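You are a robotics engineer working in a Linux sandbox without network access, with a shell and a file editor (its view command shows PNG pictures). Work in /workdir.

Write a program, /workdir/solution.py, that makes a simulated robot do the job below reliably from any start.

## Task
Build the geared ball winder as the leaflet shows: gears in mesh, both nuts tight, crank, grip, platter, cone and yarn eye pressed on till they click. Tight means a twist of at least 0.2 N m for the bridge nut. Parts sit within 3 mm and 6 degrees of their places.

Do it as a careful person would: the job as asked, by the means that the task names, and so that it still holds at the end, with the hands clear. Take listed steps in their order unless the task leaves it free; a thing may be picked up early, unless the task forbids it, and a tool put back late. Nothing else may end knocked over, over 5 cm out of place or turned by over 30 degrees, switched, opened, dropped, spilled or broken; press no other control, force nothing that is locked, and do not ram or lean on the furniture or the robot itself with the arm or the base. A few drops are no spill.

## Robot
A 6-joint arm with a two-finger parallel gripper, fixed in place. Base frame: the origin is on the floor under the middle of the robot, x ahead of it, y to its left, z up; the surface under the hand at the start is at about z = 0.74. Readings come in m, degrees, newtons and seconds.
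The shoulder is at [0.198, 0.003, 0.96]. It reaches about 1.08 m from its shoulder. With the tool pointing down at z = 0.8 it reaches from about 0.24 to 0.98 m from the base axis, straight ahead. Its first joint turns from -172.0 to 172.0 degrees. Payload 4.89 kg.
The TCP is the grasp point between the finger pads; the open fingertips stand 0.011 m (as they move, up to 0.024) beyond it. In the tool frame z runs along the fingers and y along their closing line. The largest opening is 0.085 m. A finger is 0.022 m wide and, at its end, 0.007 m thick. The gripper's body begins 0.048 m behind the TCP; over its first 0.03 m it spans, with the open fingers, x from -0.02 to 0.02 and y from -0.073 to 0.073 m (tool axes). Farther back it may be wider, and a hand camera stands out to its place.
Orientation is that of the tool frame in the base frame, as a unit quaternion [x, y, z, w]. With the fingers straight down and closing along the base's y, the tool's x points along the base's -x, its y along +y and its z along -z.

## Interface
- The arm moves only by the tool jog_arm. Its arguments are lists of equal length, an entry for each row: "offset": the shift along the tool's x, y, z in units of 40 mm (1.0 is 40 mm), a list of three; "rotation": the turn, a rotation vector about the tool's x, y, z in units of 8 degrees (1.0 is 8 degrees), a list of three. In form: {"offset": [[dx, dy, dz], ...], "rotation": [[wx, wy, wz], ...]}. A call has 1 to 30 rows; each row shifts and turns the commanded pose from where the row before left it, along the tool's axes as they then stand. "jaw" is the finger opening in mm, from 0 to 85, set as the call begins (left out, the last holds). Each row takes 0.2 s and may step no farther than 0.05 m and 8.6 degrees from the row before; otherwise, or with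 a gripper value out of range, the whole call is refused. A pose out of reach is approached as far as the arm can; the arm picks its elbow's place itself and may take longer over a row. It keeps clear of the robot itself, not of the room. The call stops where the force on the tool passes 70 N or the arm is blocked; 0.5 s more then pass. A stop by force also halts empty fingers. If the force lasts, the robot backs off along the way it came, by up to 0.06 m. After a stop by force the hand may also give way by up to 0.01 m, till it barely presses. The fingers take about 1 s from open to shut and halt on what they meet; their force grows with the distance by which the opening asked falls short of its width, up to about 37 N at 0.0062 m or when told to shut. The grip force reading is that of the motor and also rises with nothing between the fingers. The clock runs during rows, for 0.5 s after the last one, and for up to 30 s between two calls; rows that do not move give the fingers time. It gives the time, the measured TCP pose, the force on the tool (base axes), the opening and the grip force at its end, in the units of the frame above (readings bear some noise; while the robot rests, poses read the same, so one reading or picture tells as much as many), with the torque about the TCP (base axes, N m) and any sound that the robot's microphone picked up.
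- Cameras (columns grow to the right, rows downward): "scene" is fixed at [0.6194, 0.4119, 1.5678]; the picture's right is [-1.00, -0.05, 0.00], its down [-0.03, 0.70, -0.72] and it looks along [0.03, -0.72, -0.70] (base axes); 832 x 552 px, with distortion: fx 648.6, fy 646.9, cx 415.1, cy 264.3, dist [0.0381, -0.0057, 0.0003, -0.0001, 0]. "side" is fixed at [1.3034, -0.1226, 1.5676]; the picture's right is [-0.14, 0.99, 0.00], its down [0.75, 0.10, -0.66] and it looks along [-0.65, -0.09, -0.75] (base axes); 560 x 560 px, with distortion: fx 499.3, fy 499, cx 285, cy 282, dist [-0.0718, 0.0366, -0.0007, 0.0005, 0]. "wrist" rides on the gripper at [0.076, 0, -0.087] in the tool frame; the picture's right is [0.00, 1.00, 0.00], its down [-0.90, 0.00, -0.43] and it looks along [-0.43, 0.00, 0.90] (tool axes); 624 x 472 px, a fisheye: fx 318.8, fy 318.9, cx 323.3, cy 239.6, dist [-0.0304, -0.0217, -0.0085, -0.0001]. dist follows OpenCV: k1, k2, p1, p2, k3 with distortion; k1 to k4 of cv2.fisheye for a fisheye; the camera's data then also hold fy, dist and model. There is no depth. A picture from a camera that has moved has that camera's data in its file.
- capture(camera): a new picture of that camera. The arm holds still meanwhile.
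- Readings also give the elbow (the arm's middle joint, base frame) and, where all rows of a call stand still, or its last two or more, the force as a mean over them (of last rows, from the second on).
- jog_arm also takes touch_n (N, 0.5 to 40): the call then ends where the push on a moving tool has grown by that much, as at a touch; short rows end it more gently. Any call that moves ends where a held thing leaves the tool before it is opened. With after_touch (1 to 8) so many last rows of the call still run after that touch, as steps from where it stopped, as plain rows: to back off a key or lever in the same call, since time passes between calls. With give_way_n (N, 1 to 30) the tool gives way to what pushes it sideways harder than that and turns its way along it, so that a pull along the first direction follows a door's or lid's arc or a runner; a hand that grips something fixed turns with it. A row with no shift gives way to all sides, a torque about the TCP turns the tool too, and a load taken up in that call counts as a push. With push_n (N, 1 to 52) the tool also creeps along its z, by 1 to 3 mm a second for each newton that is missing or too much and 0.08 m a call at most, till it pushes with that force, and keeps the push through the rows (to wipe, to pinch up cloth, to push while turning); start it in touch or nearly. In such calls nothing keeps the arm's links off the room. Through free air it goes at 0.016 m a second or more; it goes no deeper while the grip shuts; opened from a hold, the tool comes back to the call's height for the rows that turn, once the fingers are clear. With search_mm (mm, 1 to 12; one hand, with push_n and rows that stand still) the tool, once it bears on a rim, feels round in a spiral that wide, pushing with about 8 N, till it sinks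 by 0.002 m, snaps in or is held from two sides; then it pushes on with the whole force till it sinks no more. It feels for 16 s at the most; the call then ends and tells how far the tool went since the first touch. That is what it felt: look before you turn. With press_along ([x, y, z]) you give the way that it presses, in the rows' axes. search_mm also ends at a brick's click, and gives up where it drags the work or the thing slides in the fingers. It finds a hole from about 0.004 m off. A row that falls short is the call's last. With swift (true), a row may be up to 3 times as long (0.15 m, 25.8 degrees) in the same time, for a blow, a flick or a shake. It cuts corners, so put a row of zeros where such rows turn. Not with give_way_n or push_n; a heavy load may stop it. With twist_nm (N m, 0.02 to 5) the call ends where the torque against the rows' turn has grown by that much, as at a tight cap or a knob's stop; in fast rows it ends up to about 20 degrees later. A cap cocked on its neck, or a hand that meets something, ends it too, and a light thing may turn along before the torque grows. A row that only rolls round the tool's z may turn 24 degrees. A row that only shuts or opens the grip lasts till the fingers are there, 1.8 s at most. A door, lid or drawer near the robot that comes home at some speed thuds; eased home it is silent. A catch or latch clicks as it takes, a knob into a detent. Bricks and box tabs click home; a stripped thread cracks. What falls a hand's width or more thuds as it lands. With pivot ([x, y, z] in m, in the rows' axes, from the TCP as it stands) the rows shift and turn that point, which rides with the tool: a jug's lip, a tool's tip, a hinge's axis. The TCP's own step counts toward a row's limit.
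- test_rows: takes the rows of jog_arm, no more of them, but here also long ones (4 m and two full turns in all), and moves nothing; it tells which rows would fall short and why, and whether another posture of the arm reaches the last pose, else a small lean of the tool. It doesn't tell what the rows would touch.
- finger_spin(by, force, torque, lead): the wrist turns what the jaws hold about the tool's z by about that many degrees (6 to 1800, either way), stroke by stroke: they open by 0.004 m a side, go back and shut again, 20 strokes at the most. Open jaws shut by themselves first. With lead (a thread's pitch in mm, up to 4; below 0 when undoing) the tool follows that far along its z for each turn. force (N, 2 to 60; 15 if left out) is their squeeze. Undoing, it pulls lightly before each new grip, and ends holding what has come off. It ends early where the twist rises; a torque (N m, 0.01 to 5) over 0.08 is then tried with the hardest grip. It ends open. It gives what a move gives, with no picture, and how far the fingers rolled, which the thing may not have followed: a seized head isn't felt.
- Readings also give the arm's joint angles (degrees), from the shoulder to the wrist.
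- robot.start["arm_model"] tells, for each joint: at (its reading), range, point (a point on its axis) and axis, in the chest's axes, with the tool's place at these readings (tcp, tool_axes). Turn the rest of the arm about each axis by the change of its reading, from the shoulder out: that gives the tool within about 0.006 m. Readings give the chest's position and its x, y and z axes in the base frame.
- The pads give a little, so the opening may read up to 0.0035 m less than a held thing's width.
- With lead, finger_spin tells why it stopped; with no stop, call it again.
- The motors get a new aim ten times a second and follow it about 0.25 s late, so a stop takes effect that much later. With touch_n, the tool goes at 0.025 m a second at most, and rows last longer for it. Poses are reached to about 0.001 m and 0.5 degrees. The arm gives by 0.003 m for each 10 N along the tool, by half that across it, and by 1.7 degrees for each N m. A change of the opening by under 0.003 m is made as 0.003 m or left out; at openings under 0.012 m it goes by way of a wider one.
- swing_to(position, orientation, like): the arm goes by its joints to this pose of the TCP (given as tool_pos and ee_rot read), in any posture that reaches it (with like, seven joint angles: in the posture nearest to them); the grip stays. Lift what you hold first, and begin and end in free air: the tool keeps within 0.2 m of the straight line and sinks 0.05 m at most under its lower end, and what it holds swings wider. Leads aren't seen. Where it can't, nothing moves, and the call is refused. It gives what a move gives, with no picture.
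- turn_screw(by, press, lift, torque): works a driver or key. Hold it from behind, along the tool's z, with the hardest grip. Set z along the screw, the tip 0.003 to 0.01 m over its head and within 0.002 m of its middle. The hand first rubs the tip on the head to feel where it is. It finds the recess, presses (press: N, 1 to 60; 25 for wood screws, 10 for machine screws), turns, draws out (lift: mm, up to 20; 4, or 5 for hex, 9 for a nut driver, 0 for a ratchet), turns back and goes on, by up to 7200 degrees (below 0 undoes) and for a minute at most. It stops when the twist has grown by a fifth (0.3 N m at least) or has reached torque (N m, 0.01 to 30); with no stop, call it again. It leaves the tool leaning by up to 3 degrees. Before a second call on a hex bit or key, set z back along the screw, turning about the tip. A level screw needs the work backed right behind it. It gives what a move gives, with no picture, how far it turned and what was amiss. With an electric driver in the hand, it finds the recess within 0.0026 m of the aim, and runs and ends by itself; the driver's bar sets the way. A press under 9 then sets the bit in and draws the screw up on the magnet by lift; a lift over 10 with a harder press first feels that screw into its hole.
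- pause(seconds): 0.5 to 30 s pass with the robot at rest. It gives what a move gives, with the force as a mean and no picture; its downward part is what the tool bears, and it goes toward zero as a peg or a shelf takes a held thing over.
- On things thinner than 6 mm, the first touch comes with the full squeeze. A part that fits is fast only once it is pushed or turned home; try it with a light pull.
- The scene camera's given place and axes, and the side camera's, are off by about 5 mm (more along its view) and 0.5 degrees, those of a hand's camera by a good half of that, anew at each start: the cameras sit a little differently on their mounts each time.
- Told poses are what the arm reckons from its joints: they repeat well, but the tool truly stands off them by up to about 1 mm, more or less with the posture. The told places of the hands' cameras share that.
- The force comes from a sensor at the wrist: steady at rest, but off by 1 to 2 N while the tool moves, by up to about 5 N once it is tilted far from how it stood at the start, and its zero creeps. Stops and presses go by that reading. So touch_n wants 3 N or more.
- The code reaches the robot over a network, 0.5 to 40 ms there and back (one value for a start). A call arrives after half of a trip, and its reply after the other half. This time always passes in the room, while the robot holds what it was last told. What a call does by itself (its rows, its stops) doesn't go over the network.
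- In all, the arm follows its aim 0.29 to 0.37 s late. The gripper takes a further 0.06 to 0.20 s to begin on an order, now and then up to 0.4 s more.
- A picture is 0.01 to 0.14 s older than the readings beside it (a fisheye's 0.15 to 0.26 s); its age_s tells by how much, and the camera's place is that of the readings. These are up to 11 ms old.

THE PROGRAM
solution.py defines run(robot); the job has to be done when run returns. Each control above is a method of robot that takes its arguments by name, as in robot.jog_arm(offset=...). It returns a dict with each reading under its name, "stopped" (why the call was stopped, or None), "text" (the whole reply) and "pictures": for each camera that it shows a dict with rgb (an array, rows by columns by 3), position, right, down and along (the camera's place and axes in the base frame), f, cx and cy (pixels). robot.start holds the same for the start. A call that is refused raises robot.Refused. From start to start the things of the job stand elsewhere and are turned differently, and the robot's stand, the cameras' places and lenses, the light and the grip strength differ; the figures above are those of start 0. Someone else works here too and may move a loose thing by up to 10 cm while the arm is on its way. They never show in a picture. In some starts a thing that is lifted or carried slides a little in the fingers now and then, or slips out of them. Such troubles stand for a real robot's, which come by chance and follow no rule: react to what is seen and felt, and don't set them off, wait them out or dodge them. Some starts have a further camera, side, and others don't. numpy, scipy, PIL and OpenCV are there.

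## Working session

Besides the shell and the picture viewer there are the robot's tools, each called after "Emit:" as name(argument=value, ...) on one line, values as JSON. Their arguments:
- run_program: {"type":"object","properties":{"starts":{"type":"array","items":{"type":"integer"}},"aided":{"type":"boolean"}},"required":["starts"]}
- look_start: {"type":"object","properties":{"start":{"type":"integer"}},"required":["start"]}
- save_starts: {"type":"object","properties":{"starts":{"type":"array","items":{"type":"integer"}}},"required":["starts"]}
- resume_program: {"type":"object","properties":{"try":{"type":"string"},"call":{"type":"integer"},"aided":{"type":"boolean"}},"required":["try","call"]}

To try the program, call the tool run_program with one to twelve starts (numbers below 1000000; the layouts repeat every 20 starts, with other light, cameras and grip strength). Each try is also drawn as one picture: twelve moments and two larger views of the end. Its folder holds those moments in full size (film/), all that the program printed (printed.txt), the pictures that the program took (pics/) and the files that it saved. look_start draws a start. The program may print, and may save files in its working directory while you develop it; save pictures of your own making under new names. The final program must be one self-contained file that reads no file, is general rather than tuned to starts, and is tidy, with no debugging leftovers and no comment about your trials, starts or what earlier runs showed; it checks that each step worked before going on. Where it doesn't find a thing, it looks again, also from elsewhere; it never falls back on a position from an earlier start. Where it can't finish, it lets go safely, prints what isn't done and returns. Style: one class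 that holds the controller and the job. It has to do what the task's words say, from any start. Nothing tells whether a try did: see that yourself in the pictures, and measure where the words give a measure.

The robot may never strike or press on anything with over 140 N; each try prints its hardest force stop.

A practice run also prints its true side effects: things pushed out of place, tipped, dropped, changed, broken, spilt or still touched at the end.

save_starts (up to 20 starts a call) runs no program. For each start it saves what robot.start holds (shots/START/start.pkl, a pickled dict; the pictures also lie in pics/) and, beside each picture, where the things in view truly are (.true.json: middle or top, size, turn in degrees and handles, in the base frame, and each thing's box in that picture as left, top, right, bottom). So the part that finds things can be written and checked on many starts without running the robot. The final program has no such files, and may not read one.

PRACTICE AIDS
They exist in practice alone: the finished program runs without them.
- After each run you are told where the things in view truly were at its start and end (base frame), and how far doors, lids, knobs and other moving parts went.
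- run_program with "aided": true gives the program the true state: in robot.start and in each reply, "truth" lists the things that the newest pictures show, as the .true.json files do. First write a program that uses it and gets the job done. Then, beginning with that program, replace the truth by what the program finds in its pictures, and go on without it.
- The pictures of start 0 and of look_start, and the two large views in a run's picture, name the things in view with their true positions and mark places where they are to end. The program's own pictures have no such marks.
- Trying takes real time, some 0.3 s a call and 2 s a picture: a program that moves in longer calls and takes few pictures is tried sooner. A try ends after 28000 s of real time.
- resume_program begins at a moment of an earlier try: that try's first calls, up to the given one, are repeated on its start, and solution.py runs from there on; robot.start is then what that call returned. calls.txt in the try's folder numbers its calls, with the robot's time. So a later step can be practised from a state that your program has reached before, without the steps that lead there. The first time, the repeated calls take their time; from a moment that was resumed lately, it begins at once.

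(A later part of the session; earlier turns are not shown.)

```bash
cd /workdir && cat src/d_arm.py
```

```text
# ---------------------------------------------------------------- the controller and the job

class WinderBuilder:
    """Drives the arm and builds the winder step by step as the leaflet shows."""

    def __init__(self, robot):
        self.robot = robot
        self.arm = robot.start["arm_model"]
        self.chest = frame(np.multiply(robot.start["chest position"], 1000), robot.start["chest axes"][2],
                           robot.start["chest axes"][0])
        self.tare = np.zeros(3)                         # what the force reads in free air
        self.clicks = 0                                 # how many the microphone has picked up
        self.read(robot.start)
        self.aim, self.aim_readings = self.tool, 1      # the commanded pose, and how many readings bear it out
        self.camera = inverse(self.tool) @ make_view(robot.start["pictures"]["wrist"]).pose
        self.mount = np.eye(4)                          # how the wrist camera sits off that told place on the hand
        self.base = None                                # the winder's base as it stands now
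        self.board = None                               # the base as it first stood, for all that lies about it
        self.base_body, self.room = base_solid(), surroundings()
        self.leaflet = leaflet_corners(0)[:4]           # the corners of its face, in the board's frame
        self.parts = kit_parts()
        self.named = {part.name: part for part in self.parts}
        self.held, self.grasp = None, None              # a grasp is the tool's pose in the part's frame and a width
        self.close_ups = []                             # the newest close views of a loose part
        self.in_vain = []                               # tool poses at which taking a part has just failed
        self.mat_colour = np.log([60, 75, 55])

    # ------------------------------------------------------------ readings and rows

    def read(self, reply):
        self.reply = reply
        self.tool = shift(*np.multiply(reply["tool_pos"], 1000))
        self.tool[:3, :3] = Rotation.from_quat(reply["ee_rot"]).as_matrix()
        self.force = np.array(reply.get("mean force", reply["contact_force"]), float) - self.tare
        self.gap = 1000 * reply["finger_gap"]
        self.joints = np.array(reply["joint angles"], float)
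        self.clicks += "snap" in str(reply.get("heard"))

    def call(self, control, **arguments):
        try:
            self.read(control(**arguments))
        except self.robot.Refused as refusal:
            raise RuntimeError(f"a move was refused ({refusal})") from refusal

    def lose_aim(self):
        """Reckons the commanded pose anew from the measured one and the give of the arm."""
        load = self.tool[:3, :3].T @ self.force * (length(self.force) > 2.5)
        self.aim, self.aim_readings = self.tool @ shift(*-load * (0.15, 0.15, 0.32)), 0

    def rows_to(self, poses):
        steps = np.array([difference(a, b) for a, b in zip([self.aim] + poses, poses)]).round(5)
        return {"offset": (steps[:, :3] / 40).tolist(), "rotation": (steps[:, 3:] / 8).tolist()}

    def jog(self, poses, **options):
        """Runs one row for each pose. Returns why the arm stopped early, or None."""
        for first in range(0, len(poses), 30):
            chunk = poses[first:first + 30]
            self.call(self.robot.jog_arm, **self.rows_to(chunk), **options)
            if any(reading.startswith("out of reach") for reading in self.reply):
                self.lose_aim()
                raise RuntimeError("the arm does not reach there")
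            if self.reply["stopped"] or "push_n" in options:
                self.lose_aim()
                return self.reply["stopped"]
            self.aim = chunk[-1]
        return None

    @staticmethod
    def line(start, goal, step=40.0, swing=7.5):
        way = difference(start, goal)
        count = int(max(1, np.ceil(length(way[:3]) / step), np.ceil(length(way[3:]) / swing)))
        return [nudged(start, way * k / count) for k in range(1, count + 1)]

    def move(self, goal, step=40.0, **options):
        return self.jog(self.line(self.aim, goal, step), **options)

    def wait(self, rows=2, **options):
        return self.jog([self.aim] * rows, **options)

    def set_jaw(self, gap):
        self.wait(3 + int(abs(gap - self.gap) / 15), jaw=float(np.clip(gap, 0, 85)))

    def settle(self):
        """Lets the arm come to rest in free air, and renews the force's zero and the reckoned commanded pose."""
        self.wait(1)
        self.tare, self.force = self.tare + self.force, np.zeros(3)
        self.aim_readings += 1
        error = difference(self.aim, self.tool)
        gain = 1.0 if length(error[:3]) > 2.5 else np.maximum(1 / self.aim_readings, (0.4, 0.4, 0.6, 0.4, 0.4, 0.4))
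        self.aim = nudged(self.aim, gain * error)

    def look(self):
        """A picture of the wrist camera, taken at rest."""
        self.settle()
        view = make_view(self.robot.capture(camera="wrist")["pictures"]["wrist"])
        view.told = self.tool @ self.camera
        view.pose = view.told @ self.mount
        view.covers = [(hand_solid(round(self.gap), False), self.tool)]
        self.mat_colour = tint_picture(view, self.mat_colour)
        blank_out(view, self.base, carried(self.board, self.leaflet))
        return view

    # ------------------------------------------------------------ kinematics and travel

    def linkage(self, joints):
        """The joints' points and axes and the tool's pose at these joint angles."""
        pose, points, axes = self.chest, [], []
        for point, axis, angle in zip(np.multiply(self.arm["point"], 1000), self.arm["axis"], joints - self.arm["at"]):
            points.append(carried(pose, point))
            axes.append(pose[:3, :3] @ axis)
            pose = pose @ shift(*point) @ turn(axis, angle) @ shift(*-point)
        tool = frame(np.multiply(self.arm["tcp"], 1000), self.arm["tool_axes"][2], self.arm["tool_axes"][0])
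        return np.array(points), np.array(axes), pose @ tool

    def posture(self, goal, margin=6.0):
        """Joint angles that reach the pose in the arm's starting posture, or None."""
        joints = np.array(self.arm["at"], float)
        joints[0] += wrapped(heading(goal[:3, 3]) - heading(self.arm["tcp"]))
        for _ in range(30):
            points, axes, tool = self.linkage(joints)
            facing = inverse(tool) @ goal
            joints[-1] += heading([facing[0, 0] + facing[1, 1], facing[1, 0] - facing[0, 1]])
            tool = self.linkage(joints)[2]
            error = difference(tool, goal)
            if length(error) < 0.1:
                joints[-1] = wrapped(joints[-1])
                low, high = np.array(self.arm["range"]).T
                fits = (low == high) | ((joints > low + margin) & (joints < high - margin))
                return joints if fits.all() else None
            slopes = np.vstack([np.cross(axes, tool[:3, 3] - points).T * np.pi / 180, axes.T])
            step = np.linalg.lstsq(slopes, (error.reshape(2, 3) @ tool[:3, :3].T).ravel(), rcond=1e-3)[0]
            joints += step * min(1.0, 20 / np.abs(step).max())
        return None

    def others(self, part):
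        """The other parts whose poses are known."""
        return [other for other in self.parts if other is not part and other.pose is not None]

    def clearance(self, movers, without=None, far=15.0):
        """The least distance from the movers, given as (body, pose), to all else that is known."""
        things = [(self.base_body, self.base)] + [(body, self.board) for body in self.room.values()]
        things += [(part.body, part.pose) for part in self.others(self.held) if part is not without]
        for thing, mover in itertools.product(things, movers):
            far = distance_between(*mover, *thing, far)
        return far

    def passable(self, route):
        """Whether the robot's own check lets the arm follow a route."""
        return "would fall short" not in self.robot.test_rows(**self.rows_to(route[::-len(route) // 12][::-1]))

    def reachable(self, goal):
        """Whether the arm reaches the pose with its wrist and forearm clear of the room and of itself."""
        joints = self.posture(goal)
        if joints is None:
            return False
        points = carried(inverse(self.board), self.linkage(joints)[0][3:])
        links = np.vstack([np.linspace(a, b, 6) for a, b in zip(points, points[1:])][:2])
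        if any(piece_distances(body, links).min() < 68 for body in self.room.values()):
            return False
        if angle_between(goal[:3, 2], -Z) < 20:
            return True
        route = self.route(goal, goal[2, 3] + 60)
        return route is not None and self.passable(route)

    def held_pose(self, tool=None):
        return (self.tool if tool is None else tool) @ inverse(self.grasp.tool)

    def movers(self, tool):
        return [(hand_solid(round(self.gap)), tool)] + ([(self.held.body, self.held_pose(tool))] if self.held else [])

    def route(self, goal, height):
        """Up to the height, across with the wrist turning as its joints allow, and down to the goal."""
        start, end = (shift(z=max(0, height - pose[2, 3])) @ pose for pose in (self.aim, goal))
        first, last = self.posture(start, -20), self.posture(end, 0)
        if first is None or last is None:
            return None
        first[-1] = self.joints[-1] + wrapped(first[-1] - self.joints[-1])
        count = int(max(length(end[:3, 3] - start[:3, 3]) / 20, np.abs(last - first)[-3:].sum() / 7)) + 1
        across = [self.linkage(joints)[2] for joints in np.linspace(first, last, count + 1)[1:-1]]
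        for pose, place in zip(across, np.linspace(start[:3, 3], end[:3, 3], count + 1)[1:]):
            pose[:3, 3] = place
        return self.line(self.aim, start, 20) + across + [end] + self.line(end, goal, 20)

    def clear_route(self, goal, above=32.0):
        """The lowest route to the pose that keeps clear of everything known, and so far above the base's top on a
        longer way; or None."""
        needed = min(self.clearance(self.movers(pose), far=13.0) for pose in (self.aim, goal)) - 1
        height = min(self.aim[2, 3], goal[2, 3])
        if length((goal - self.aim)[:2, 3]) > 40:
            hang = max(pose[2, 3] - lowest(*mover) for pose in (self.aim, goal) for mover in self.movers(pose))
            height = max(height, self.base[2, 3] + above + hang)
        routes = (self.route(goal, height + rise) for rise in (0, 15, 30, 50, 75, 100, 130, 170, 220))
        tight = []
        for route in filter(None, routes):
            room = min(self.clearance(self.movers(pose), far=13.0) for pose in route)
            if room >= needed and self.passable(route):
                return route
            if min(needed, 1.0) <= room < needed:
                tight.append((room, route))
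        return next((route for _, route in sorted(tight, key=first_of, reverse=True) if self.passable(route)), None)

    def travel(self, goal, **options):
        """Goes to the pose by a clear route."""
        self.follow(self.clear_route(goal), **options)

    def follow(self, route, **options):
        """Runs along the route; slowly with a part in the hand, so that it would not be flung if it slipped."""
        if route is None:
            raise RuntimeError("no clear way leads there")
        rows, stride = [self.aim], 12 if self.held else 42
        for pose, following in zip(route, route[1:] + [None]):
            step = None if following is None else difference(rows[-1], following)
            if step is None or length(step[:3]) > stride or length(step[3:]) > 8:
                rows += self.line(rows[-1], pose, stride + 3, 8.4)
        stopped = self.jog(rows[1:], **options)
        if stopped:
            raise RuntimeError(f"the arm was stopped on its way ({stopped})")

    def viewpoint(self, target, distance, side=0.0, slant=25.5):
        """The tool pose from which the camera sees the target, from the robot's side turned by side degrees."""
        toward = level(heading(-target) + side)
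        tool = frame((0, 0, 0), -Z, toward) @ turn(Y, 25.5 - slant)
        return shift(*target - carried(tool @ CAMERA, (25, 0, distance))) @ tool

    # ------------------------------------------------------------ finding the base

    def base_candidates(self, views):
        """Places and headings at which a plate of the base's size interrupts the green mat."""
        grid = np.dstack([*np.meshgrid(np.arange(-200, 1200, 4.0), np.arange(-1100, 1100, 4.0)), np.full((550, 350), 762)])
        green, seen = 0, 0.01
        for view in views:
            pixels = project(view, grid)
            red, level_green, blue = np.moveaxis(sample(cv2.blur(view.rgb, (3, 3)), pixels), 2, 0)
            inside = in_picture(view, pixels)
            green = green + inside * np.clip((level_green - np.maximum(red, blue)) / (level_green + 10) / 0.12, 0, 1)
            seen = seen + inside
        green = np.float32(green / seen)
        found = []
        for angle in range(0, 180, 3):
            x, y = np.abs(np.moveaxis(np.dstack(np.mgrid[-180:181:4, -180:181:4][::-1]) @ turn(Z, angle)[:2, :2], 2, 0))
            plate = (x < 120) & (y < 72)
            rim = (x < 146) & (y < 98) & ~plate
            score = cv2.filter2D(green, -1, np.float32(rim / rim.sum() - 2 * plate / plate.sum()))
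            best = np.unravel_index(score.argmax(), score.shape)
            found.append((score[best], shift(*grid[best][:2], 768) @ turn(Z, angle)))
        return max(found, key=first_of)

    def sight_base(self):
        """Fits the base to a view from high over where it is thought to be. Returns the view, if it shows the base."""
        self.travel(self.viewpoint(self.base[:3, 3], 300, slant=10))
        view = self.look()
        centre = self.base_candidates([view])[1]
        poses = [fit_pose([view], self.base_body, centre @ turn(Z, angle), (6, 6, 5, 0, 0, 3),
                          reaches=(12, 8, 6, 4, 3, 2)) for angle in (0, 180)]
        support, pose = max(((edge_support([view], self.base_body, pose), pose) for pose in poses), key=first_of)
        if support < SEEN:
            return None
        self.move_base(pose)
        return view

    def move_base(self, pose):
        """Notes a new pose of the base, and of all that is built on it."""
        for part in self.parts:
            if part.placed:
                part.pose = pose @ inverse(self.base) @ part.pose
        self.base = pose

    def find_base(self):
        views = [make_view(picture) for name, picture in self.robot.start["pictures"].items() if name != "wrist"]
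        for attempt in range(4):
            score, self.base = self.base_candidates(views)
            if self.base[:3, 1] @ self.base[:3, 3] < 0:
                self.base = self.base @ turn(Z, 180)
            self.board = self.base
            view = self.sight_base() if score > 0.25 else None
            if view:
                self.board = self.base
                return view
            self.move(shift(z=max(0, 1120 - self.aim[2, 3])) @ self.aim)
            self.move(turn(Z, (-1) ** attempt * 20 * (attempt + 1)) @ self.aim)
            views = [make_view(self.robot.capture(camera="scene")["pictures"]["scene"]), self.look()]
        raise RuntimeError("the winder's base was not found")

    def feel_base(self):
        """The height of the base's top, by a light touch of the fingertips."""
        above = frame(carried(self.base, (-85, -40, tip_reach(20) + 12)), -Z, -self.base[:3, 1])
        self.set_jaw(20)
        self.travel(above)
        touched = self.move(shift(z=-26) @ above, 1.5, touch_n=4)
        height = self.tool[2, 3] - tip_reach(self.gap)
        self.move(above, jaw=85)
        if not touched:
            raise RuntimeError("the base's top was not felt where it is seen")
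        return height

    def fit_mount(self, views, height=None):
        """Fits the wrist camera's true seat and the base's pose to the views, keeping to the height if it is known."""
        total, start = np.r_[difference(np.eye(4), self.mount), np.zeros(6)], self.base.copy()
        if height is not None:
            total[8], start[2, 3] = start[2, 3] - height, height
        for reach in (10, 8, 6, 4, 3) if height is None else (4, 3, 2, 2):
            rows = []
            for view in views:
                view.pose = nudged(view.told, total[:6])
                match = match_edges(view, self.base_body, nudged(start, total[6:]), reach, 600)
                if match:
                    def seen(step):
                        return inverse(nudged(view.told, (total + step)[:6])) @ nudged(start, (total + step)[6:])
                    rows.append((*edge_rows(view, match, seen, 12), match.weight))
            spread = [3, 3, 4, 0.4, 0.4, 0.4, 9, 9, 9 if height is None else 0.005, 0.002, 0.002, 3]
            total += robust_step(rows, reach / 4, -total, spread)
        self.mount, self.base = nudged(np.eye(4), total[:6]), nudged(start, total[6:])

    def find_leaflet(self):
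        """Narrows the room that is left for the leaflet to where a picture shows its face."""
        centre = carried(self.board, (0, 215, 70))
        front = wrapped(heading(-self.board[:3, 1]) - heading(-centre))
        views = [self.view_from(self.viewpoint(centre, 360, front, 45))]
        if views[0] is None:
            return
        face = solid([np.vstack([self.leaflet, self.leaflet + (0, 1, 0)])], spacing=4)
        guesses = [self.board @ shift(x, y) for x in range(-45, 46, 15) for y in range(-24, 25, 12)]
        poses = [fit_pose(views, face, guess, (9, 9, 0, 0, 0, 1.5), reaches=(8, 5, 3, 2)) for guess in guesses]
        support, pose = max(((edge_support(views, face, pose), pose) for pose in poses), key=first_of)
        if support > SEEN:
            corners = carried(inverse(self.board) @ pose, leaflet_corners(5))
            self.leaflet, self.room["leaflet"] = corners[:4], solid([corners], spacing=20)

    def calibrate(self):
        """Finds the base, and from several views of it how the wrist camera truly sits."""
        views = [self.find_base()]
        for side, slant in (-80, 30), (0, 50), (80, 30), (130, 15), (0, 0):
            goal = self.viewpoint(self.base[:3, 3], 210, side, slant)
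            if self.reachable(goal):
                self.travel(goal)
                views.append(self.look())
        self.fit_mount(views)
        self.fit_mount(views, self.feel_base())
        self.board = self.base
        self.find_leaflet()
```

```bash
cd /workdir && cat src/e_find.py src/f_grasp.py
```

```text
    # ------------------------------------------------------------ finding the parts

    def on_board(self, point):
        x, y, _ = carried(inverse(self.board), point)
        return abs(x) < 440 and -220 < y < 130

    def floor(self, point):
        """The height of the base, the pillar's stand, the mat or the table, whichever lies under the point."""
        if np.all(np.abs(carried(inverse(self.board), point) - PILLAR_STAND)[:2] < 8):
            return self.board[2, 3] + PILLAR_STAND[2]
        if np.all(np.abs(carried(inverse(self.base), point)[:2]) < (120, 72)):
            return self.base[2, 3]
        return self.board[2, 3] + (MAT if self.on_board(point) else TABLE)

    def refit(self, views, part, guess, reaches=(6, 4, 3, 2, 2)):
        """Fits a loose part to the views, and takes it as standing level, and on the floor, if it nearly does."""
        pose = fit_pose(views, part.body, guess, (4, 4, 3, 5, 5, 8), reaches=reaches)
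        standing = angle_between(pose[:3, 2], Z) < 4
        if standing:
            upright = frame(pose[:3, 3], Z, pose[:3, 0])
            upright[:3, 3] += carried(pose, part.body.middle) - carried(upright, part.body.middle)
            pose = fit_pose(views, part.body, upright, (2, 2, 1, 0, 0, 4), reaches=(3, 2))
        lift = lowest(part.body, pose) - self.floor(carried(pose, part.body.middle))
        if abs(lift) < (4 if standing else 1.5):
            pose = fit_pose(views, part.body, shift(z=-lift) @ pose, (2, 2, 0, 0, 0, 2), reaches=(3, 2))
        return pose

    def has_room(self, part, pose):
        """Whether a loose part can lie at this pose: on its own pin, or else clear of its twin and of all fixed."""
        if length((pose - self.seat_of(part))[:2, 3]) < 3 and pose[2, 2] > 0.95:
            return True
        things = [(other.body, other.pose) for other in self.others(part) if other.placed or other.name == part.name]
        things += [(self.base_body, self.base), (self.room["board"], self.board), (self.room["table"], self.board)]
        return all(distance_between(part.body, pose, *thing, 0.0) > -4.5 for thing in things)

    def best_fit(self, views, part, guesses):
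        """The agreement and pose of the best of the fits from these guesses that keeps about their height."""
        best = 0.0, guesses[0]
        for guess in guesses:
            pose = self.refit(views, part, guess)
            rise = (carried(pose, part.body.middle) - carried(guess, part.body.middle))[2]
            if -10 < rise < 16 and self.has_room(part, pose):
                score = max(agreement(views, body, part.tint, pose) for body in telling_bodies(part, pose))
                unlikely = part.tipping > 60 and pose[2, 2] < 0.4
                best = max(best, (score * (0.85 if unlikely else 1), pose), key=first_of)
        return best

    def aloft(self, views, part, seed, rests):
        """Guesses at how a part lies that may have fallen on the winder, at any height and tipped in any way."""
        guesses = []
        for view in views:
            for flat in tint_matches(view, part, rests, seed, self.floor(seed), 1):
                raised = along_sight(views, view, part, flat)
                guesses += tint_matches(view, part, rests, carried(raised, part.body.middle),
                                        lowest(part.body, raised), 3)
        return guesses + [tint_fit(views, part, guess) for guess in guesses]

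    def rocked_fit(self, views, part, best):
        """Betters a middling (agreement, pose) by guesses turned from it, as a part lies on an edge or on others."""
        longest = np.ptp(part.body.corners, axis=0).argmax()
        for tips, rolls in ((12, 26), ()), ((7,), range(0, 360 if part.period > 30 else 1, 45)), ((4,), ()):
            score, pose = best
            if not 0.3 < score < 0.75:
                break
            centre = shift(*carried(pose, part.body.centre))
            about = inverse(centre) @ pose
            axes = [level(heading(pose[:3, 2] + 0.1 * pose[:3, 0]) + angle) for angle in (0, 90, 180, 270)]
            guesses = [centre @ turn(axis, tip) @ about for axis in axes for tip in tips]
            if part.toppled and len(views) > 1:
                guesses += [tint_fit(views, part, centre @ turn(pose[:3, longest], roll) @ about) for roll in rolls]
            best = max(best, self.best_fit(views, part, guesses), key=first_of)
            if best[0] < SEEN - 0.1:
                break
        return best

    def spot_at(self, part, views, seed, rests):
        """A list of the part's best (agreement, pose) about the seed, lying in one of these ways; it may be empty."""
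        near = best_views(views, seed, part.body.radius)
        guesses = [guess for view in near[:2]
                   for guess in tint_matches(view, part, rests, seed, self.floor(seed), 1 + min(3, len(rests)))]
        if not guesses:
            return []
        best = self.best_fit(near, part, guesses)
        at_winder = np.all(np.abs(carried(inverse(self.base), seed)[:2]) < np.add((130, 82), part.body.radius))
        if best[0] < 0.75 and at_winder and part.toppled and len(near) > 1:
            best = self.best_fit(near, part, [best[1]] + self.aloft(near[:2], part, seed, rests))
        return [self.rocked_fit(near, part, best)]

    def spot(self, part, views, centre, span):
        """Searches the views for the part within a span of the centre. Returns (agreement, pose)s, the best first."""
        steps = [np.arange(-extent, extent + 1, 3.0) for extent in span]
        grid = np.dstack([*np.meshgrid(*steps), np.zeros((len(steps[1]), len(steps[0])))])
        grid = carried(self.board, grid + (*carried(inverse(self.board), centre)[:2], MAT + 12))
        known = [other for other in self.others(part) if other.name == part.name or not other.doubtful]
        taken = [(other.body, other.pose) for other in known] + [(self.room["leaflet"], self.board)]
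        seeds = [seed for seed in tint_peaks(views, part, grid, 20)
                 if all(piece_distances(body, carried(inverse(pose), [seed])).min() > 1 for body, pose in taken)]
        heads = tint_peaks(views, part, grid + part.head.middle - 12 * Z, 5) if part.head else []
        found = [self.best_fit(best_views(views, top, 20), part, [shift(*top[:2], self.floor(top))]) for top in heads]
        for rests in [part.rests] if part.toppled else [part.rests[:1], part.rests[1:]]:
            for seed in seeds[:7]:
                found += self.spot_at(part, views, seed, rests)
                if found and found[-1][0] > 0.75:
                    break
            if any(score > SEEN for score, _ in found):
                break
        return sorted(found, key=first_of, reverse=True)

    def view_from(self, goal):
        """A picture from this tool pose, or None if the hand cannot be brought there."""
        route = self.clearance(self.movers(goal)) >= 15 and self.reachable(goal) and self.clear_route(goal)
        if not route:
            return None
        self.follow(route, jaw=85)
        return self.look()

    def views_of(self, targets, distance, slant=15.0):
        """A picture of each target that the camera can be brought to, from the board's front if possible."""
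        views = []
        for target in targets:
            front = wrapped(heading(-self.board[:3, 1]) - heading(-target))
            ways = (front, slant), (0, slant), (0, 40), (-90, slant), (90, slant)
            views += itertools.islice(filter(None, (self.view_from(self.viewpoint(target, distance, *way))
                                                    for way in ways)), 1)
        return views

    def overview(self, wide=False):
        """Pictures of the board and the table about it; if wide, others that reach farther."""
        places = [(-130, -130), (-330, -130), (-340, 50), (-130, 40), (110, -130), (150, 40), (330, 50), (370, 215),
                  (500, 170), (500, 20), (490, -130), (320, -130)]
        if wide:
            places = [(x, y) for row, y in enumerate((-260, -80, 100, 250)) for x in range(-480, 641, 160)[::(-1) ** row]
                      if y < 130 or abs(x) > 300]
        return self.views_of(carried(self.board, [(x, y, MAT) for x, y in places]), 250, 25 if wide else 15)

    def survey(self):
        """Notes where all the parts lie. The pillar is first looked for in its stand, when its turn comes."""
        pillar = self.named["pillar"]
        pillar.pose, pillar.doubtful = self.board @ shift(*PILLAR_STAND), True
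        views = self.overview()
        for part in sorted(self.parts, key=lambda part: -part.body.radius):
            if part is not pillar:
                found = self.spot(part, views, self.board[:3, 3], (640, 330))
                if found and found[0][0] > SEEN - 0.15:
                    score, part.pose = found[0]
                    part.doubtful = score < SEEN or angle_between(part.pose[:3, 2], Z) > 1

    def close_views(self, point, radius):
        """Two close pictures of a place, from different sides."""
        views, sides = [], []
        for distance, slant, side in itertools.product((175, 225), (25, 40, 10), (-45, 45, 0, -90, 90, -135, 135)):
            if len(views) < 2 and all(abs(wrapped(side - other)) > 60 for other in sides):
                view = self.view_from(self.viewpoint(point, distance + radius / 2, side, slant))
                if view:
                    views.append(view)
                    sides.append(side)
        return views

    def confirm(self, part, guess):
        """Renews the pose of a loose part from close views, also if it has been moved. Tells whether they show it."""
        middle, known, part.pose = carried(guess, part.body.middle), part.pose, guess
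        try:
            views = [self.among_placed(view) for view in self.close_views(middle, part.body.radius)]
        finally:
            part.pose = known
        if not views:
            return False
        score, pose = self.best_fit(views, part, [guess])
        if score < 0.7 or part.toppled:
            score, pose = max([(score, pose)] + self.spot(part, views, middle, (130, 130)),
                              key=lambda fit: fit[0] - 0.1 * (length(carried(fit[1], part.body.middle) - middle) > 20))
        if score > SEEN:
            part.pose, self.close_ups = pose, views
        return score > SEEN

    def locate(self, part):
        """Makes sure where a loose part lies: close to where it last was, then about there, then all over the table."""
        searches = [(self.overview, self.board[:3, 3], (640, 330)),
                    (lambda: self.overview(wide=True), self.board[:3, 3], (760, 400))]
        if part.pose is not None:
            if self.confirm(part, part.pose):
                return
            last = carried(part.pose, part.body.middle)
            around_it = [last + 70 * level(angle) for angle in (0, 120, 240)]
            searches.insert(0, (lambda: self.views_of(around_it, 240), last, (200, 200)))
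        for pictures, centre, span in searches:
            for score, pose in self.spot(part, pictures(), centre, span)[:3]:
                if score > SEEN / 2 and self.confirm(part, pose):
                    return
        part.pose = None
        raise LookupError(f"the {part.name} was not found")

    # ------------------------------------------------------------ taking parts

    def room_for_hand(self, part, pose, grasp):
        """The widest opening, with some to spare, at which the hand fits about the part at this pose, or 0."""
        tool = pose @ grasp.tool
        for spare in 16, 11, 7:
            opening = min(85, grasp.width + spare)
            hands = (hand_solid(opening), shift(z=3) @ tool), (hand_solid(grasp.width), shift(z=2) @ tool)
            if self.clearance(hands, part, 4.0) > 3:
                return opening if self.reachable(tool) and self.reachable(tool @ shift(z=-45)) else 0
        return 0

    def opening_for(self, part, grasp):
        """The opening with which to try this grasp on the part where it lies; 0 if one like it has just failed."""
        steps = [difference(part.pose @ grasp.tool, tool) for tool in self.in_vain]
        if any(length(step[:3]) < 8 and length(step[3:]) < 14 for step in steps):
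            return 0
        return self.room_for_hand(part, part.pose, grasp)

    @staticmethod
    def handy(tool):
        """How far the wrist stands from the middle of its range at this pose."""
        return abs(wrapped(heading(tool[:3, 0]) - heading(-tool[:3, 3])))

    def handiest_seat(self, part, grasp):
        """Of the turns of the part's seat that come to the same, the handiest with room for the hand, or None."""
        seat = self.seat_of(part)
        turns = [seat @ turn(Z, angle) for angle in np.arange(0, 360, part.period or 15)]
        turns.sort(key=lambda pose: self.handy(pose @ grasp.tool))
        return next((pose for pose in turns if self.room_for_hand(part, pose, grasp)), None)

    def top_grasp(self, part):
        """A grasp of the upright part with room where it stands and at its seat, and its opening; or None."""
        for lean, tips in itertools.product((0,) if part.joint == "thread" else (0, 15, -15, 30, -30), part.tips):
            tips = tips + 11 * np.sin(np.radians(abs(lean))) * Z * (part.name != "bridge")
            grasps = [Record(tool=frame(tips, -Z, level(angle)) @ turn(Y, lean) @ shift(z=-tip_reach(part.width)),
                             width=part.width) for angle in part.headings]
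            options = []
            for grasp in sorted(grasps, key=lambda grasp: self.handy(part.pose @ grasp.tool)):
                opening = self.opening_for(part, grasp)
                if opening and self.handiest_seat(part, grasp) is not None:
                    options.append((grasp, opening))
                    if opening > part.width + 12:
                        break
            if options:
                return max(options, key=itemgetter(1))
        return None

    def close_on(self, part, grasp, opening):
        """Checks that the part is still there, and closes the fingers on it."""
        back = shift(z=-38)
        part.doubtful = True
        self.in_vain.append(part.pose @ grasp.tool)
        self.travel(part.pose @ grasp.tool @ back, jaw=opening)
        view = self.among_placed(self.look(), part)
        lean = 1.5 * (angle_between(part.pose[:3, 2], Z) > 1)
        pose = fit_pose([view], part.body, part.pose, (2, 2, 0.3, lean, lean, 4), reaches=(8, 6, 4, 3, 2, 2))
        support = max(edge_support([view], body, pose) for body in telling_bodies(part, pose))
        if support < SEEN - 0.1 or length(difference(part.pose, pose)[:3]) > 8:
            raise RuntimeError(f"the {part.name} is not where it was")
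        part.pose = pose
        goal = pose @ grasp.tool
        self.move(goal @ back)
        if self.move(goal, 4, touch_n=7) and length(difference(self.tool, goal)[:3]) > 2.5:
            self.move(goal @ back)
            raise RuntimeError(f"the fingers met something on their way to the {part.name}")
        self.wait(7, jaw=0)
        if not grasp.width - 5 < self.gap < grasp.width + 4:
            self.set_jaw(opening)
            self.move(goal @ back)
            raise RuntimeError(f"the {part.name} was not caught well")
        in_hand = inverse(self.tool) @ pose
        in_hand[1, 3] = inverse(grasp.tool)[1, 3]
        self.held, self.grasp = part, Record(tool=inverse(in_hand), width=grasp.width)

    def take(self, part, grasp, opening):
        """Picks the part up and lifts it clear."""
        self.close_on(part, grasp, opening)
        start = self.aim
        lifts = [shift(z=height) @ start for height in (20, 30, 45, 60)]
        lift = next((up for up in lifts if self.clearance(self.movers(up)[1:], far=6.0) > 5), lifts[-1])
        if self.move(lift, 5, touch_n=8) and self.holding():
            self.move(start, 5, touch_n=8)
            self.let_go()
            raise RuntimeError(f"the {part.name} does not come away")
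        self.in_vain.clear()
        self.check_hand(self.look())

    def holding(self):
        return self.held is not None and self.gap > self.grasp.width - 6

    def check_grip(self):
        if not self.holding():
            raise RuntimeError(f"the {self.held.name} slipped out of the fingers")

    def check_hand(self, view):
        """Renews how the held part sits between the pads, where it may have slid or swivelled. Tells whether the view
        shows it there, and raises if it has left the fingers."""
        self.check_grip()
        body, pads = self.held.body, self.tool @ shift(z=tip_reach(self.gap) - 8)
        steps = [shift(x, 0, z) for x in (-8, -4, 0, 4, 8) for z in (-4, 0, 4, 8)]
        steps += [turn(Y, sign * angle) for angle in (5, 10, 16, 22, 29, 37) for sign in (1, -1)]

        def fitted(guess):
            fit = fit_pose([view], body, guess, (1, 0.3, 0.3, 0.5, 1, 2), pads)
            return edge_support([view], body, fit), fit

        as_held = shifted = fitted(self.held_pose())
        for _ in range(3):
            before, shifted = shifted, max((fitted(pads @ step @ inverse(pads) @ shifted[1]) for step in steps),
                                           key=first_of)
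            if shifted[0] < before[0] + 0.05:
                break
        support, pose = shifted if shifted[0] > as_held[0] + 0.14 else as_held
        if support > SEEN - 0.15:
            self.grasp.tool = inverse(pose) @ self.tool
        view.covers.append((body, self.held_pose()))
        return support > SEEN - 0.15

    def let_go(self):
        part = self.held
        part.pose, self.held = self.held_pose(), None
        self.set_jaw(self.room_for_hand(part, part.pose, self.grasp) or self.grasp.width + 7)
        self.move(self.aim @ shift(z=-40), 10)
```

```bash
cd /workdir && cat src/g_place.py src/i_job.py
```

```text
    # ------------------------------------------------------------ putting parts on the winder

    def guides(self, part):
        """The fitted parts on whose exact pose the part's seat depends."""
        names = {"small gear": ["large gear"], "middle gear": ["large gear", "small gear"], "grip": ["crank"],
                 "eye": ["pillar"]}
        return [self.named[name] for name in names.get(part.name, [])]

    def seat_of(self, part):
        """Where the part is to end, as the base and the parts on it stand now."""
        seat, guides = self.base @ part.seat, self.guides(part)
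        if part.name.endswith("gear") and guides:
            teeth = [wrapped(heading((inverse(self.base @ gear.seat) @ gear.pose)[:3, 0]) / gear.period, 1.0)
                     for gear in guides]
            ahead = teeth[0] + np.mean(wrapped(np.subtract(teeth, teeth[0]), 1.0))
            return seat @ turn(Z, ahead * part.period * (1 if part.name == "small gear" else -1))
        for guide in guides:
            standing = frame(guide.pose[:3, 3], guide.pose[:3, 2], (guide.pose if guide.period else seat)[:3, 0])
            seat[:2, 3] = (standing @ inverse(guide.seat) @ part.seat)[:2, 3]
        return seat

    def among_placed(self, view, but=None):
        """The view, with the pillar's stand and all that is on the winder noted as things that can hide others."""
        covers = [(part.body, part.pose) for part in self.parts if part.placed and part is not but]
        return Record(**{**vars(view), "covers": view.covers + covers + [(self.room["stand"], self.board)]})

    def align(self, view):
        """Fits the base anew to this view; if it is not there, looks for it from above and raises."""
        view = self.among_placed(view)
        base = fit_pose([view], self.base_body, self.base, (1, 1, 0.1, 0, 0, 0.2), reaches=(5, 3, 2, 2))
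        if edge_support([view], self.base_body, base) < SEEN - 0.15:
            self.sight_base()
            raise RuntimeError("the winder's base was not where it had been")
        self.move_base(base)

    def refit_placed(self, views, part):
        """Renews the pose of a part on the winder, which may have turned about its pin or tipped in its hole."""
        views, fits = [self.among_placed(view, part) for view in views], []
        spread = (0.2, 0.2, 0.1, 0, 0, 3) if part.period else (0.2, 0.2, 0.1, 0.4, 0.4, 0)
        last = frame(part.pose[:3, 3], Z, part.pose[:3, 0]) if part.period else part.pose
        for angle in np.arange(0, part.period or 1, 240 / part.body.radius):
            guess = last @ turn(Z, angle)
            pose = fit_pose(views, part.body, guess, spread, guess)
            fits.append((edge_support(views, part.body, pose) + 0.1 * (not fits), pose))
            if fits[0][0] > 0.8:
                break
        support, pose = max(fits, key=first_of)
        part.pose = pose if support > SEEN else part.pose

    def hover(self):
        """Brings the held part over its seat, and lines it up by a picture that shows both. Returns the seat."""
        part = self.held
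        for attempt in range(4):
            seat = self.handiest_seat(part, self.grasp)
            if seat is None:
                raise RuntimeError(f"there is no room for the hand at the place of the {part.name}")
            goal = shift(z=part.lead + 5) @ seat @ self.grasp.tool
            error = difference(self.tool, goal)
            if attempt and length(error[:3]) < 2 and length(error[3:]) < 3:
                self.move(goal)
                return seat
            self.travel(goal)
            view = self.look()
            if not self.check_hand(view):
                raise RuntimeError(f"the {part.name} has shifted in the fingers")
            self.align(view)
            for guide in self.guides(part):
                self.refit_placed([view], guide)
        raise RuntimeError(f"the {part.name} could not be lined up with its place")

    def over(self, seat):
        """How high the held part stands over the seat."""
        return self.held_pose()[2, 3] - seat[2, 3]

    def push(self, force, rows=7, **options):
        """Presses straight down with this force."""
        self.wait(rows, push_n=force, press_along=(-self.aim[2, :3]).tolist(), **options)

    def lower(self, seat):
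        """Lowers the held part till it touches. Tells whether it went as far as it goes without force."""
        self.move(shift(z=-self.over(seat) - 2) @ self.aim, 2.5, touch_n=6)
        self.check_grip()
        return self.over(seat) < SLACK[self.held.joint] + 2

    def insert(self, seat):
        """Slides the held part down to its seat, feeling for the hole at a rim and for the gaps between teeth."""
        part = self.held
        for twist in 3, -6, 9, -12, 16:
            if self.lower(seat):
                return
            if part.name == "middle gear" and 8 < self.over(seat) < 15:
                pose = self.held_pose()
                raised = shift(z=2) @ self.tool
                self.jog([raised, pose @ turn(Z, twist) @ inverse(pose) @ raised])
            elif abs(twist) < 9:
                self.push(9, search_mm=3)
                self.move(self.tool)
        if self.over(seat) > part.lead - 5:
            raise RuntimeError(f"the {part.name} did not go onto its place")

    def press_till_click(self, part, forces):
        """Presses down harder and harder till the part clicks, or till the tool has sunk more than the part can."""
        clicks, top = self.clicks, self.tool[2, 3]
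        for force in forces:
            self.push(force)
            if self.clicks > clicks or top - self.tool[2, 3] > 4.5:
                break
        self.move(self.tool)
        part.fast = self.clicks > clicks

    def press_from_above(self, part):
        """Presses a part home that sits on its place, with the tips of the shut fingers."""
        top = carried(part.pose, (0, 0, part.body.corners[:, 2].max()))
        poses = [frame(top + (tip_reach(0) + 8) * Z, -Z, level(angle)) for angle in range(0, 360, 30)]
        poses = [pose for pose in poses if self.reachable(pose)
                 and self.clearance([(hand_solid(0), shift(z=-14) @ pose)], part) > 3]
        if not poses:
            raise RuntimeError(f"there is no room to press on the {part.name}")
        above = min(poses, key=self.handy)
        self.travel(shift(z=25) @ above)
        self.set_jaw(0)
        self.move(above)
        if self.move(shift(z=-18) @ above, 2, touch_n=5):
            self.press_till_click(part, (15, 25, 34, 42))
        self.move(shift(z=25) @ above)
        self.set_jaw(part.width + 16)

    def screw_down(self, seat):
        """Spins the held nut down its stud till it is tight."""
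        nut = self.held
        self.push(5, 4)
        while not nut.fast and self.over(seat) > -2:
            turns = np.clip(self.over(seat) + 2.5, 1, 5)
            self.call(self.robot.finger_spin, by=round(360 * turns), force=20, torque=0.35, lead=1.0)
            self.lose_aim()
            nut.fast = "torque asked" in str(self.reply["stopped"])
            if self.reply["stopped"]:
                break

    def on_seat(self, part, slack):
        """Whether the part is noted as sitting on its seat, at most the slack over it."""
        seat = self.seat_of(part)
        step = difference(seat, part.pose)
        any_heading = part.joint == "thread" or part.joint == "press" and part.fast
        turned = angle_between(part.pose[:3, 2], Z) if any_heading else turned_from(part, part.pose, seat)
        return length(step[:2]) < 2.5 and step[2] < slack and turned < 5

    def check_seat(self, part):
        """Renews from a picture how a part sits that has been let go at its place."""
        view = self.look()
        self.align(view)
        view = self.among_placed(view)
        seat = self.seat_of(part)
        resting = frame(seat[:3, 3], Z, part.pose[:3, 0])
        guesses = [shift(z=height) @ resting for height in np.arange(0, part.lead + 2, 4)]
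        poses = [fit_pose([view], part.body, guess, (0.3, 0.3, 2, 0.7, 0.7, 5), guess) for guess in guesses]
        supports = [edge_support([view], part.body, pose) for pose in poses]
        best = 0 if supports[0] > max(supports) - 0.1 else np.argmax(supports)
        part.pose, part.doubtful = poses[best], supports[best] < SEEN - 0.1

    # ------------------------------------------------------------ the job

    def pick_up(self, part):
        """Takes an upright part from above; stands a toppled one up, or moves one that is hard to get at."""
        tilt = angle_between(part.pose[:3, 2], Z)
        plan, upright = self.top_grasp(part) if tilt < 55 else None, tilt < 25
        if plan:
            if part.name == "cone":
                self.true_up(self.named["crank"])
            self.take(part, *plan)
            return
        if not upright and self.on_board(carried(part.pose, part.body.middle)):
            plan = self.righting(part)
        plan = plan or self.freeing(part) or (not upright and self.righting(part))
        if not plan:
            part.doubtful = True
            self.in_vain.clear()
            self.shove(part)
            raise RuntimeError(f"there is no room to take the {part.name}")
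        self.take(part, *plan[:2])
        if part.tipping > 12 or self.handiest_seat(part, self.grasp) is None:
            self.set_down(plan[2])

    def put_on(self, part):
        """Puts the held part on its seat, makes it fast and lets it go."""
        seat = self.hover()
        self.insert(seat)
        if part.joint == "press":
            self.press_till_click(part, (12, 19, 25, 31, 38))
        elif part.joint == "thread":
            self.screw_down(seat)
        self.let_go()
        self.check_seat(part)

    def grasp_in_place(self, part):
        plan = self.top_grasp(part)
        if not plan:
            self.in_vain.clear()
            raise RuntimeError(f"there is no room to turn the {part.name}")
        self.close_on(part, *plan)
        self.in_vain.clear()

    def make_fast(self, part):
        """Presses or screws home a part that sits loose on its seat."""
        if part.joint == "press":
            self.press_from_above(part)
        else:
            self.grasp_in_place(part)
            self.screw_down(self.seat_of(part))
            self.let_go()
        self.check_seat(part)

    def true_up(self, part):
        """Turns a fitted part, with all that it drives, till it is seen to point as the leaflet shows."""
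        for attempt in range(6):
            try:
                self.refit_placed(self.close_views(carried(part.pose, part.body.middle), part.body.radius), part)
                twist = wrapped(heading((inverse(part.pose) @ self.seat_of(part))[:3, 0]), part.period)
                if abs(twist) < 2.8 + 0.4 * attempt:
                    return
                self.grasp_in_place(part)
                axis = shift(*self.held_pose()[:3, 3])
                self.move(axis @ turn(Z, np.clip(twist, -50, 50)) @ inverse(axis) @ self.aim, twist_nm=0.3)
                self.let_go()
            except RuntimeError:
                if self.held:
                    self.let_go()
                self.recover()
        print(f"The {part.name} may not point as the leaflet shows.")

    def recover(self):
        """After a setback: notes where a lost part fell, and raises the hand clear."""
        self.wait(2)
        if self.held and not self.holding():
            part, pose, self.held = self.held, self.held_pose(), None
            part.pose = shift(z=self.floor(pose[:3, 3]) - lowest(part.body, pose)) @ pose
            part.toppled = part.doubtful = True
        rises = [shift(z=height) @ self.aim for height in range(0, 100, 10)]
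        self.move(next((up for up in rises if self.clearance(self.movers(up)) > 12), rises[-1]), 10)

    def fit_part(self, part):
        """Works on one part till it is seen to sit on its seat and is fast there."""
        trouble, misses = "it would not stay on its place", 0
        for _ in range(24):
            try:
                if self.held and misses > 1:
                    misses = 0
                    self.put_aside()
                elif self.held:
                    misses += 1
                    self.put_on(part)
                elif part.pose is None or part.doubtful or part.toppled:
                    self.locate(part)
                    part.doubtful = part.toppled = False
                elif part.fast and self.on_seat(part, 2.5 if part.joint == "loose" else 3.5):
                    part.placed = True
                    return
                elif self.on_seat(part, SLACK[part.joint]):
                    self.make_fast(part)
                else:
                    part.fast, misses = part.joint == "loose", 0
                    self.pick_up(part)
            except RuntimeError as setback:
                trouble = setback
                self.recover()
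        raise RuntimeError(f"the {part.name} is not fitted: {trouble}")

    def withdraw(self):
        """Lets go of whatever is held, and lifts the open hand well clear."""
        for _ in range(3):
            try:
                self.recover()
                if self.held:
                    self.put_aside()
                self.move(shift(z=max(0, self.board[2, 3] + 200 - self.aim[2, 3])) @ self.aim, jaw=85)
                return
            except RuntimeError as setback:
                print(f"The hand is not clear yet: {setback}.")

    def build(self):
        try:
            self.calibrate()
            self.survey()
            for part in self.parts:
                self.fit_part(part)
            for name in "cone", "eye":
                self.true_up(self.named[name])
            print("The winder is built.")
        except (RuntimeError, LookupError) as trouble:
            print(f"Stopped, as {trouble}. Not fitted: {', '.join(p.name for p in self.parts if not p.placed)}.")
        self.withdraw()
```

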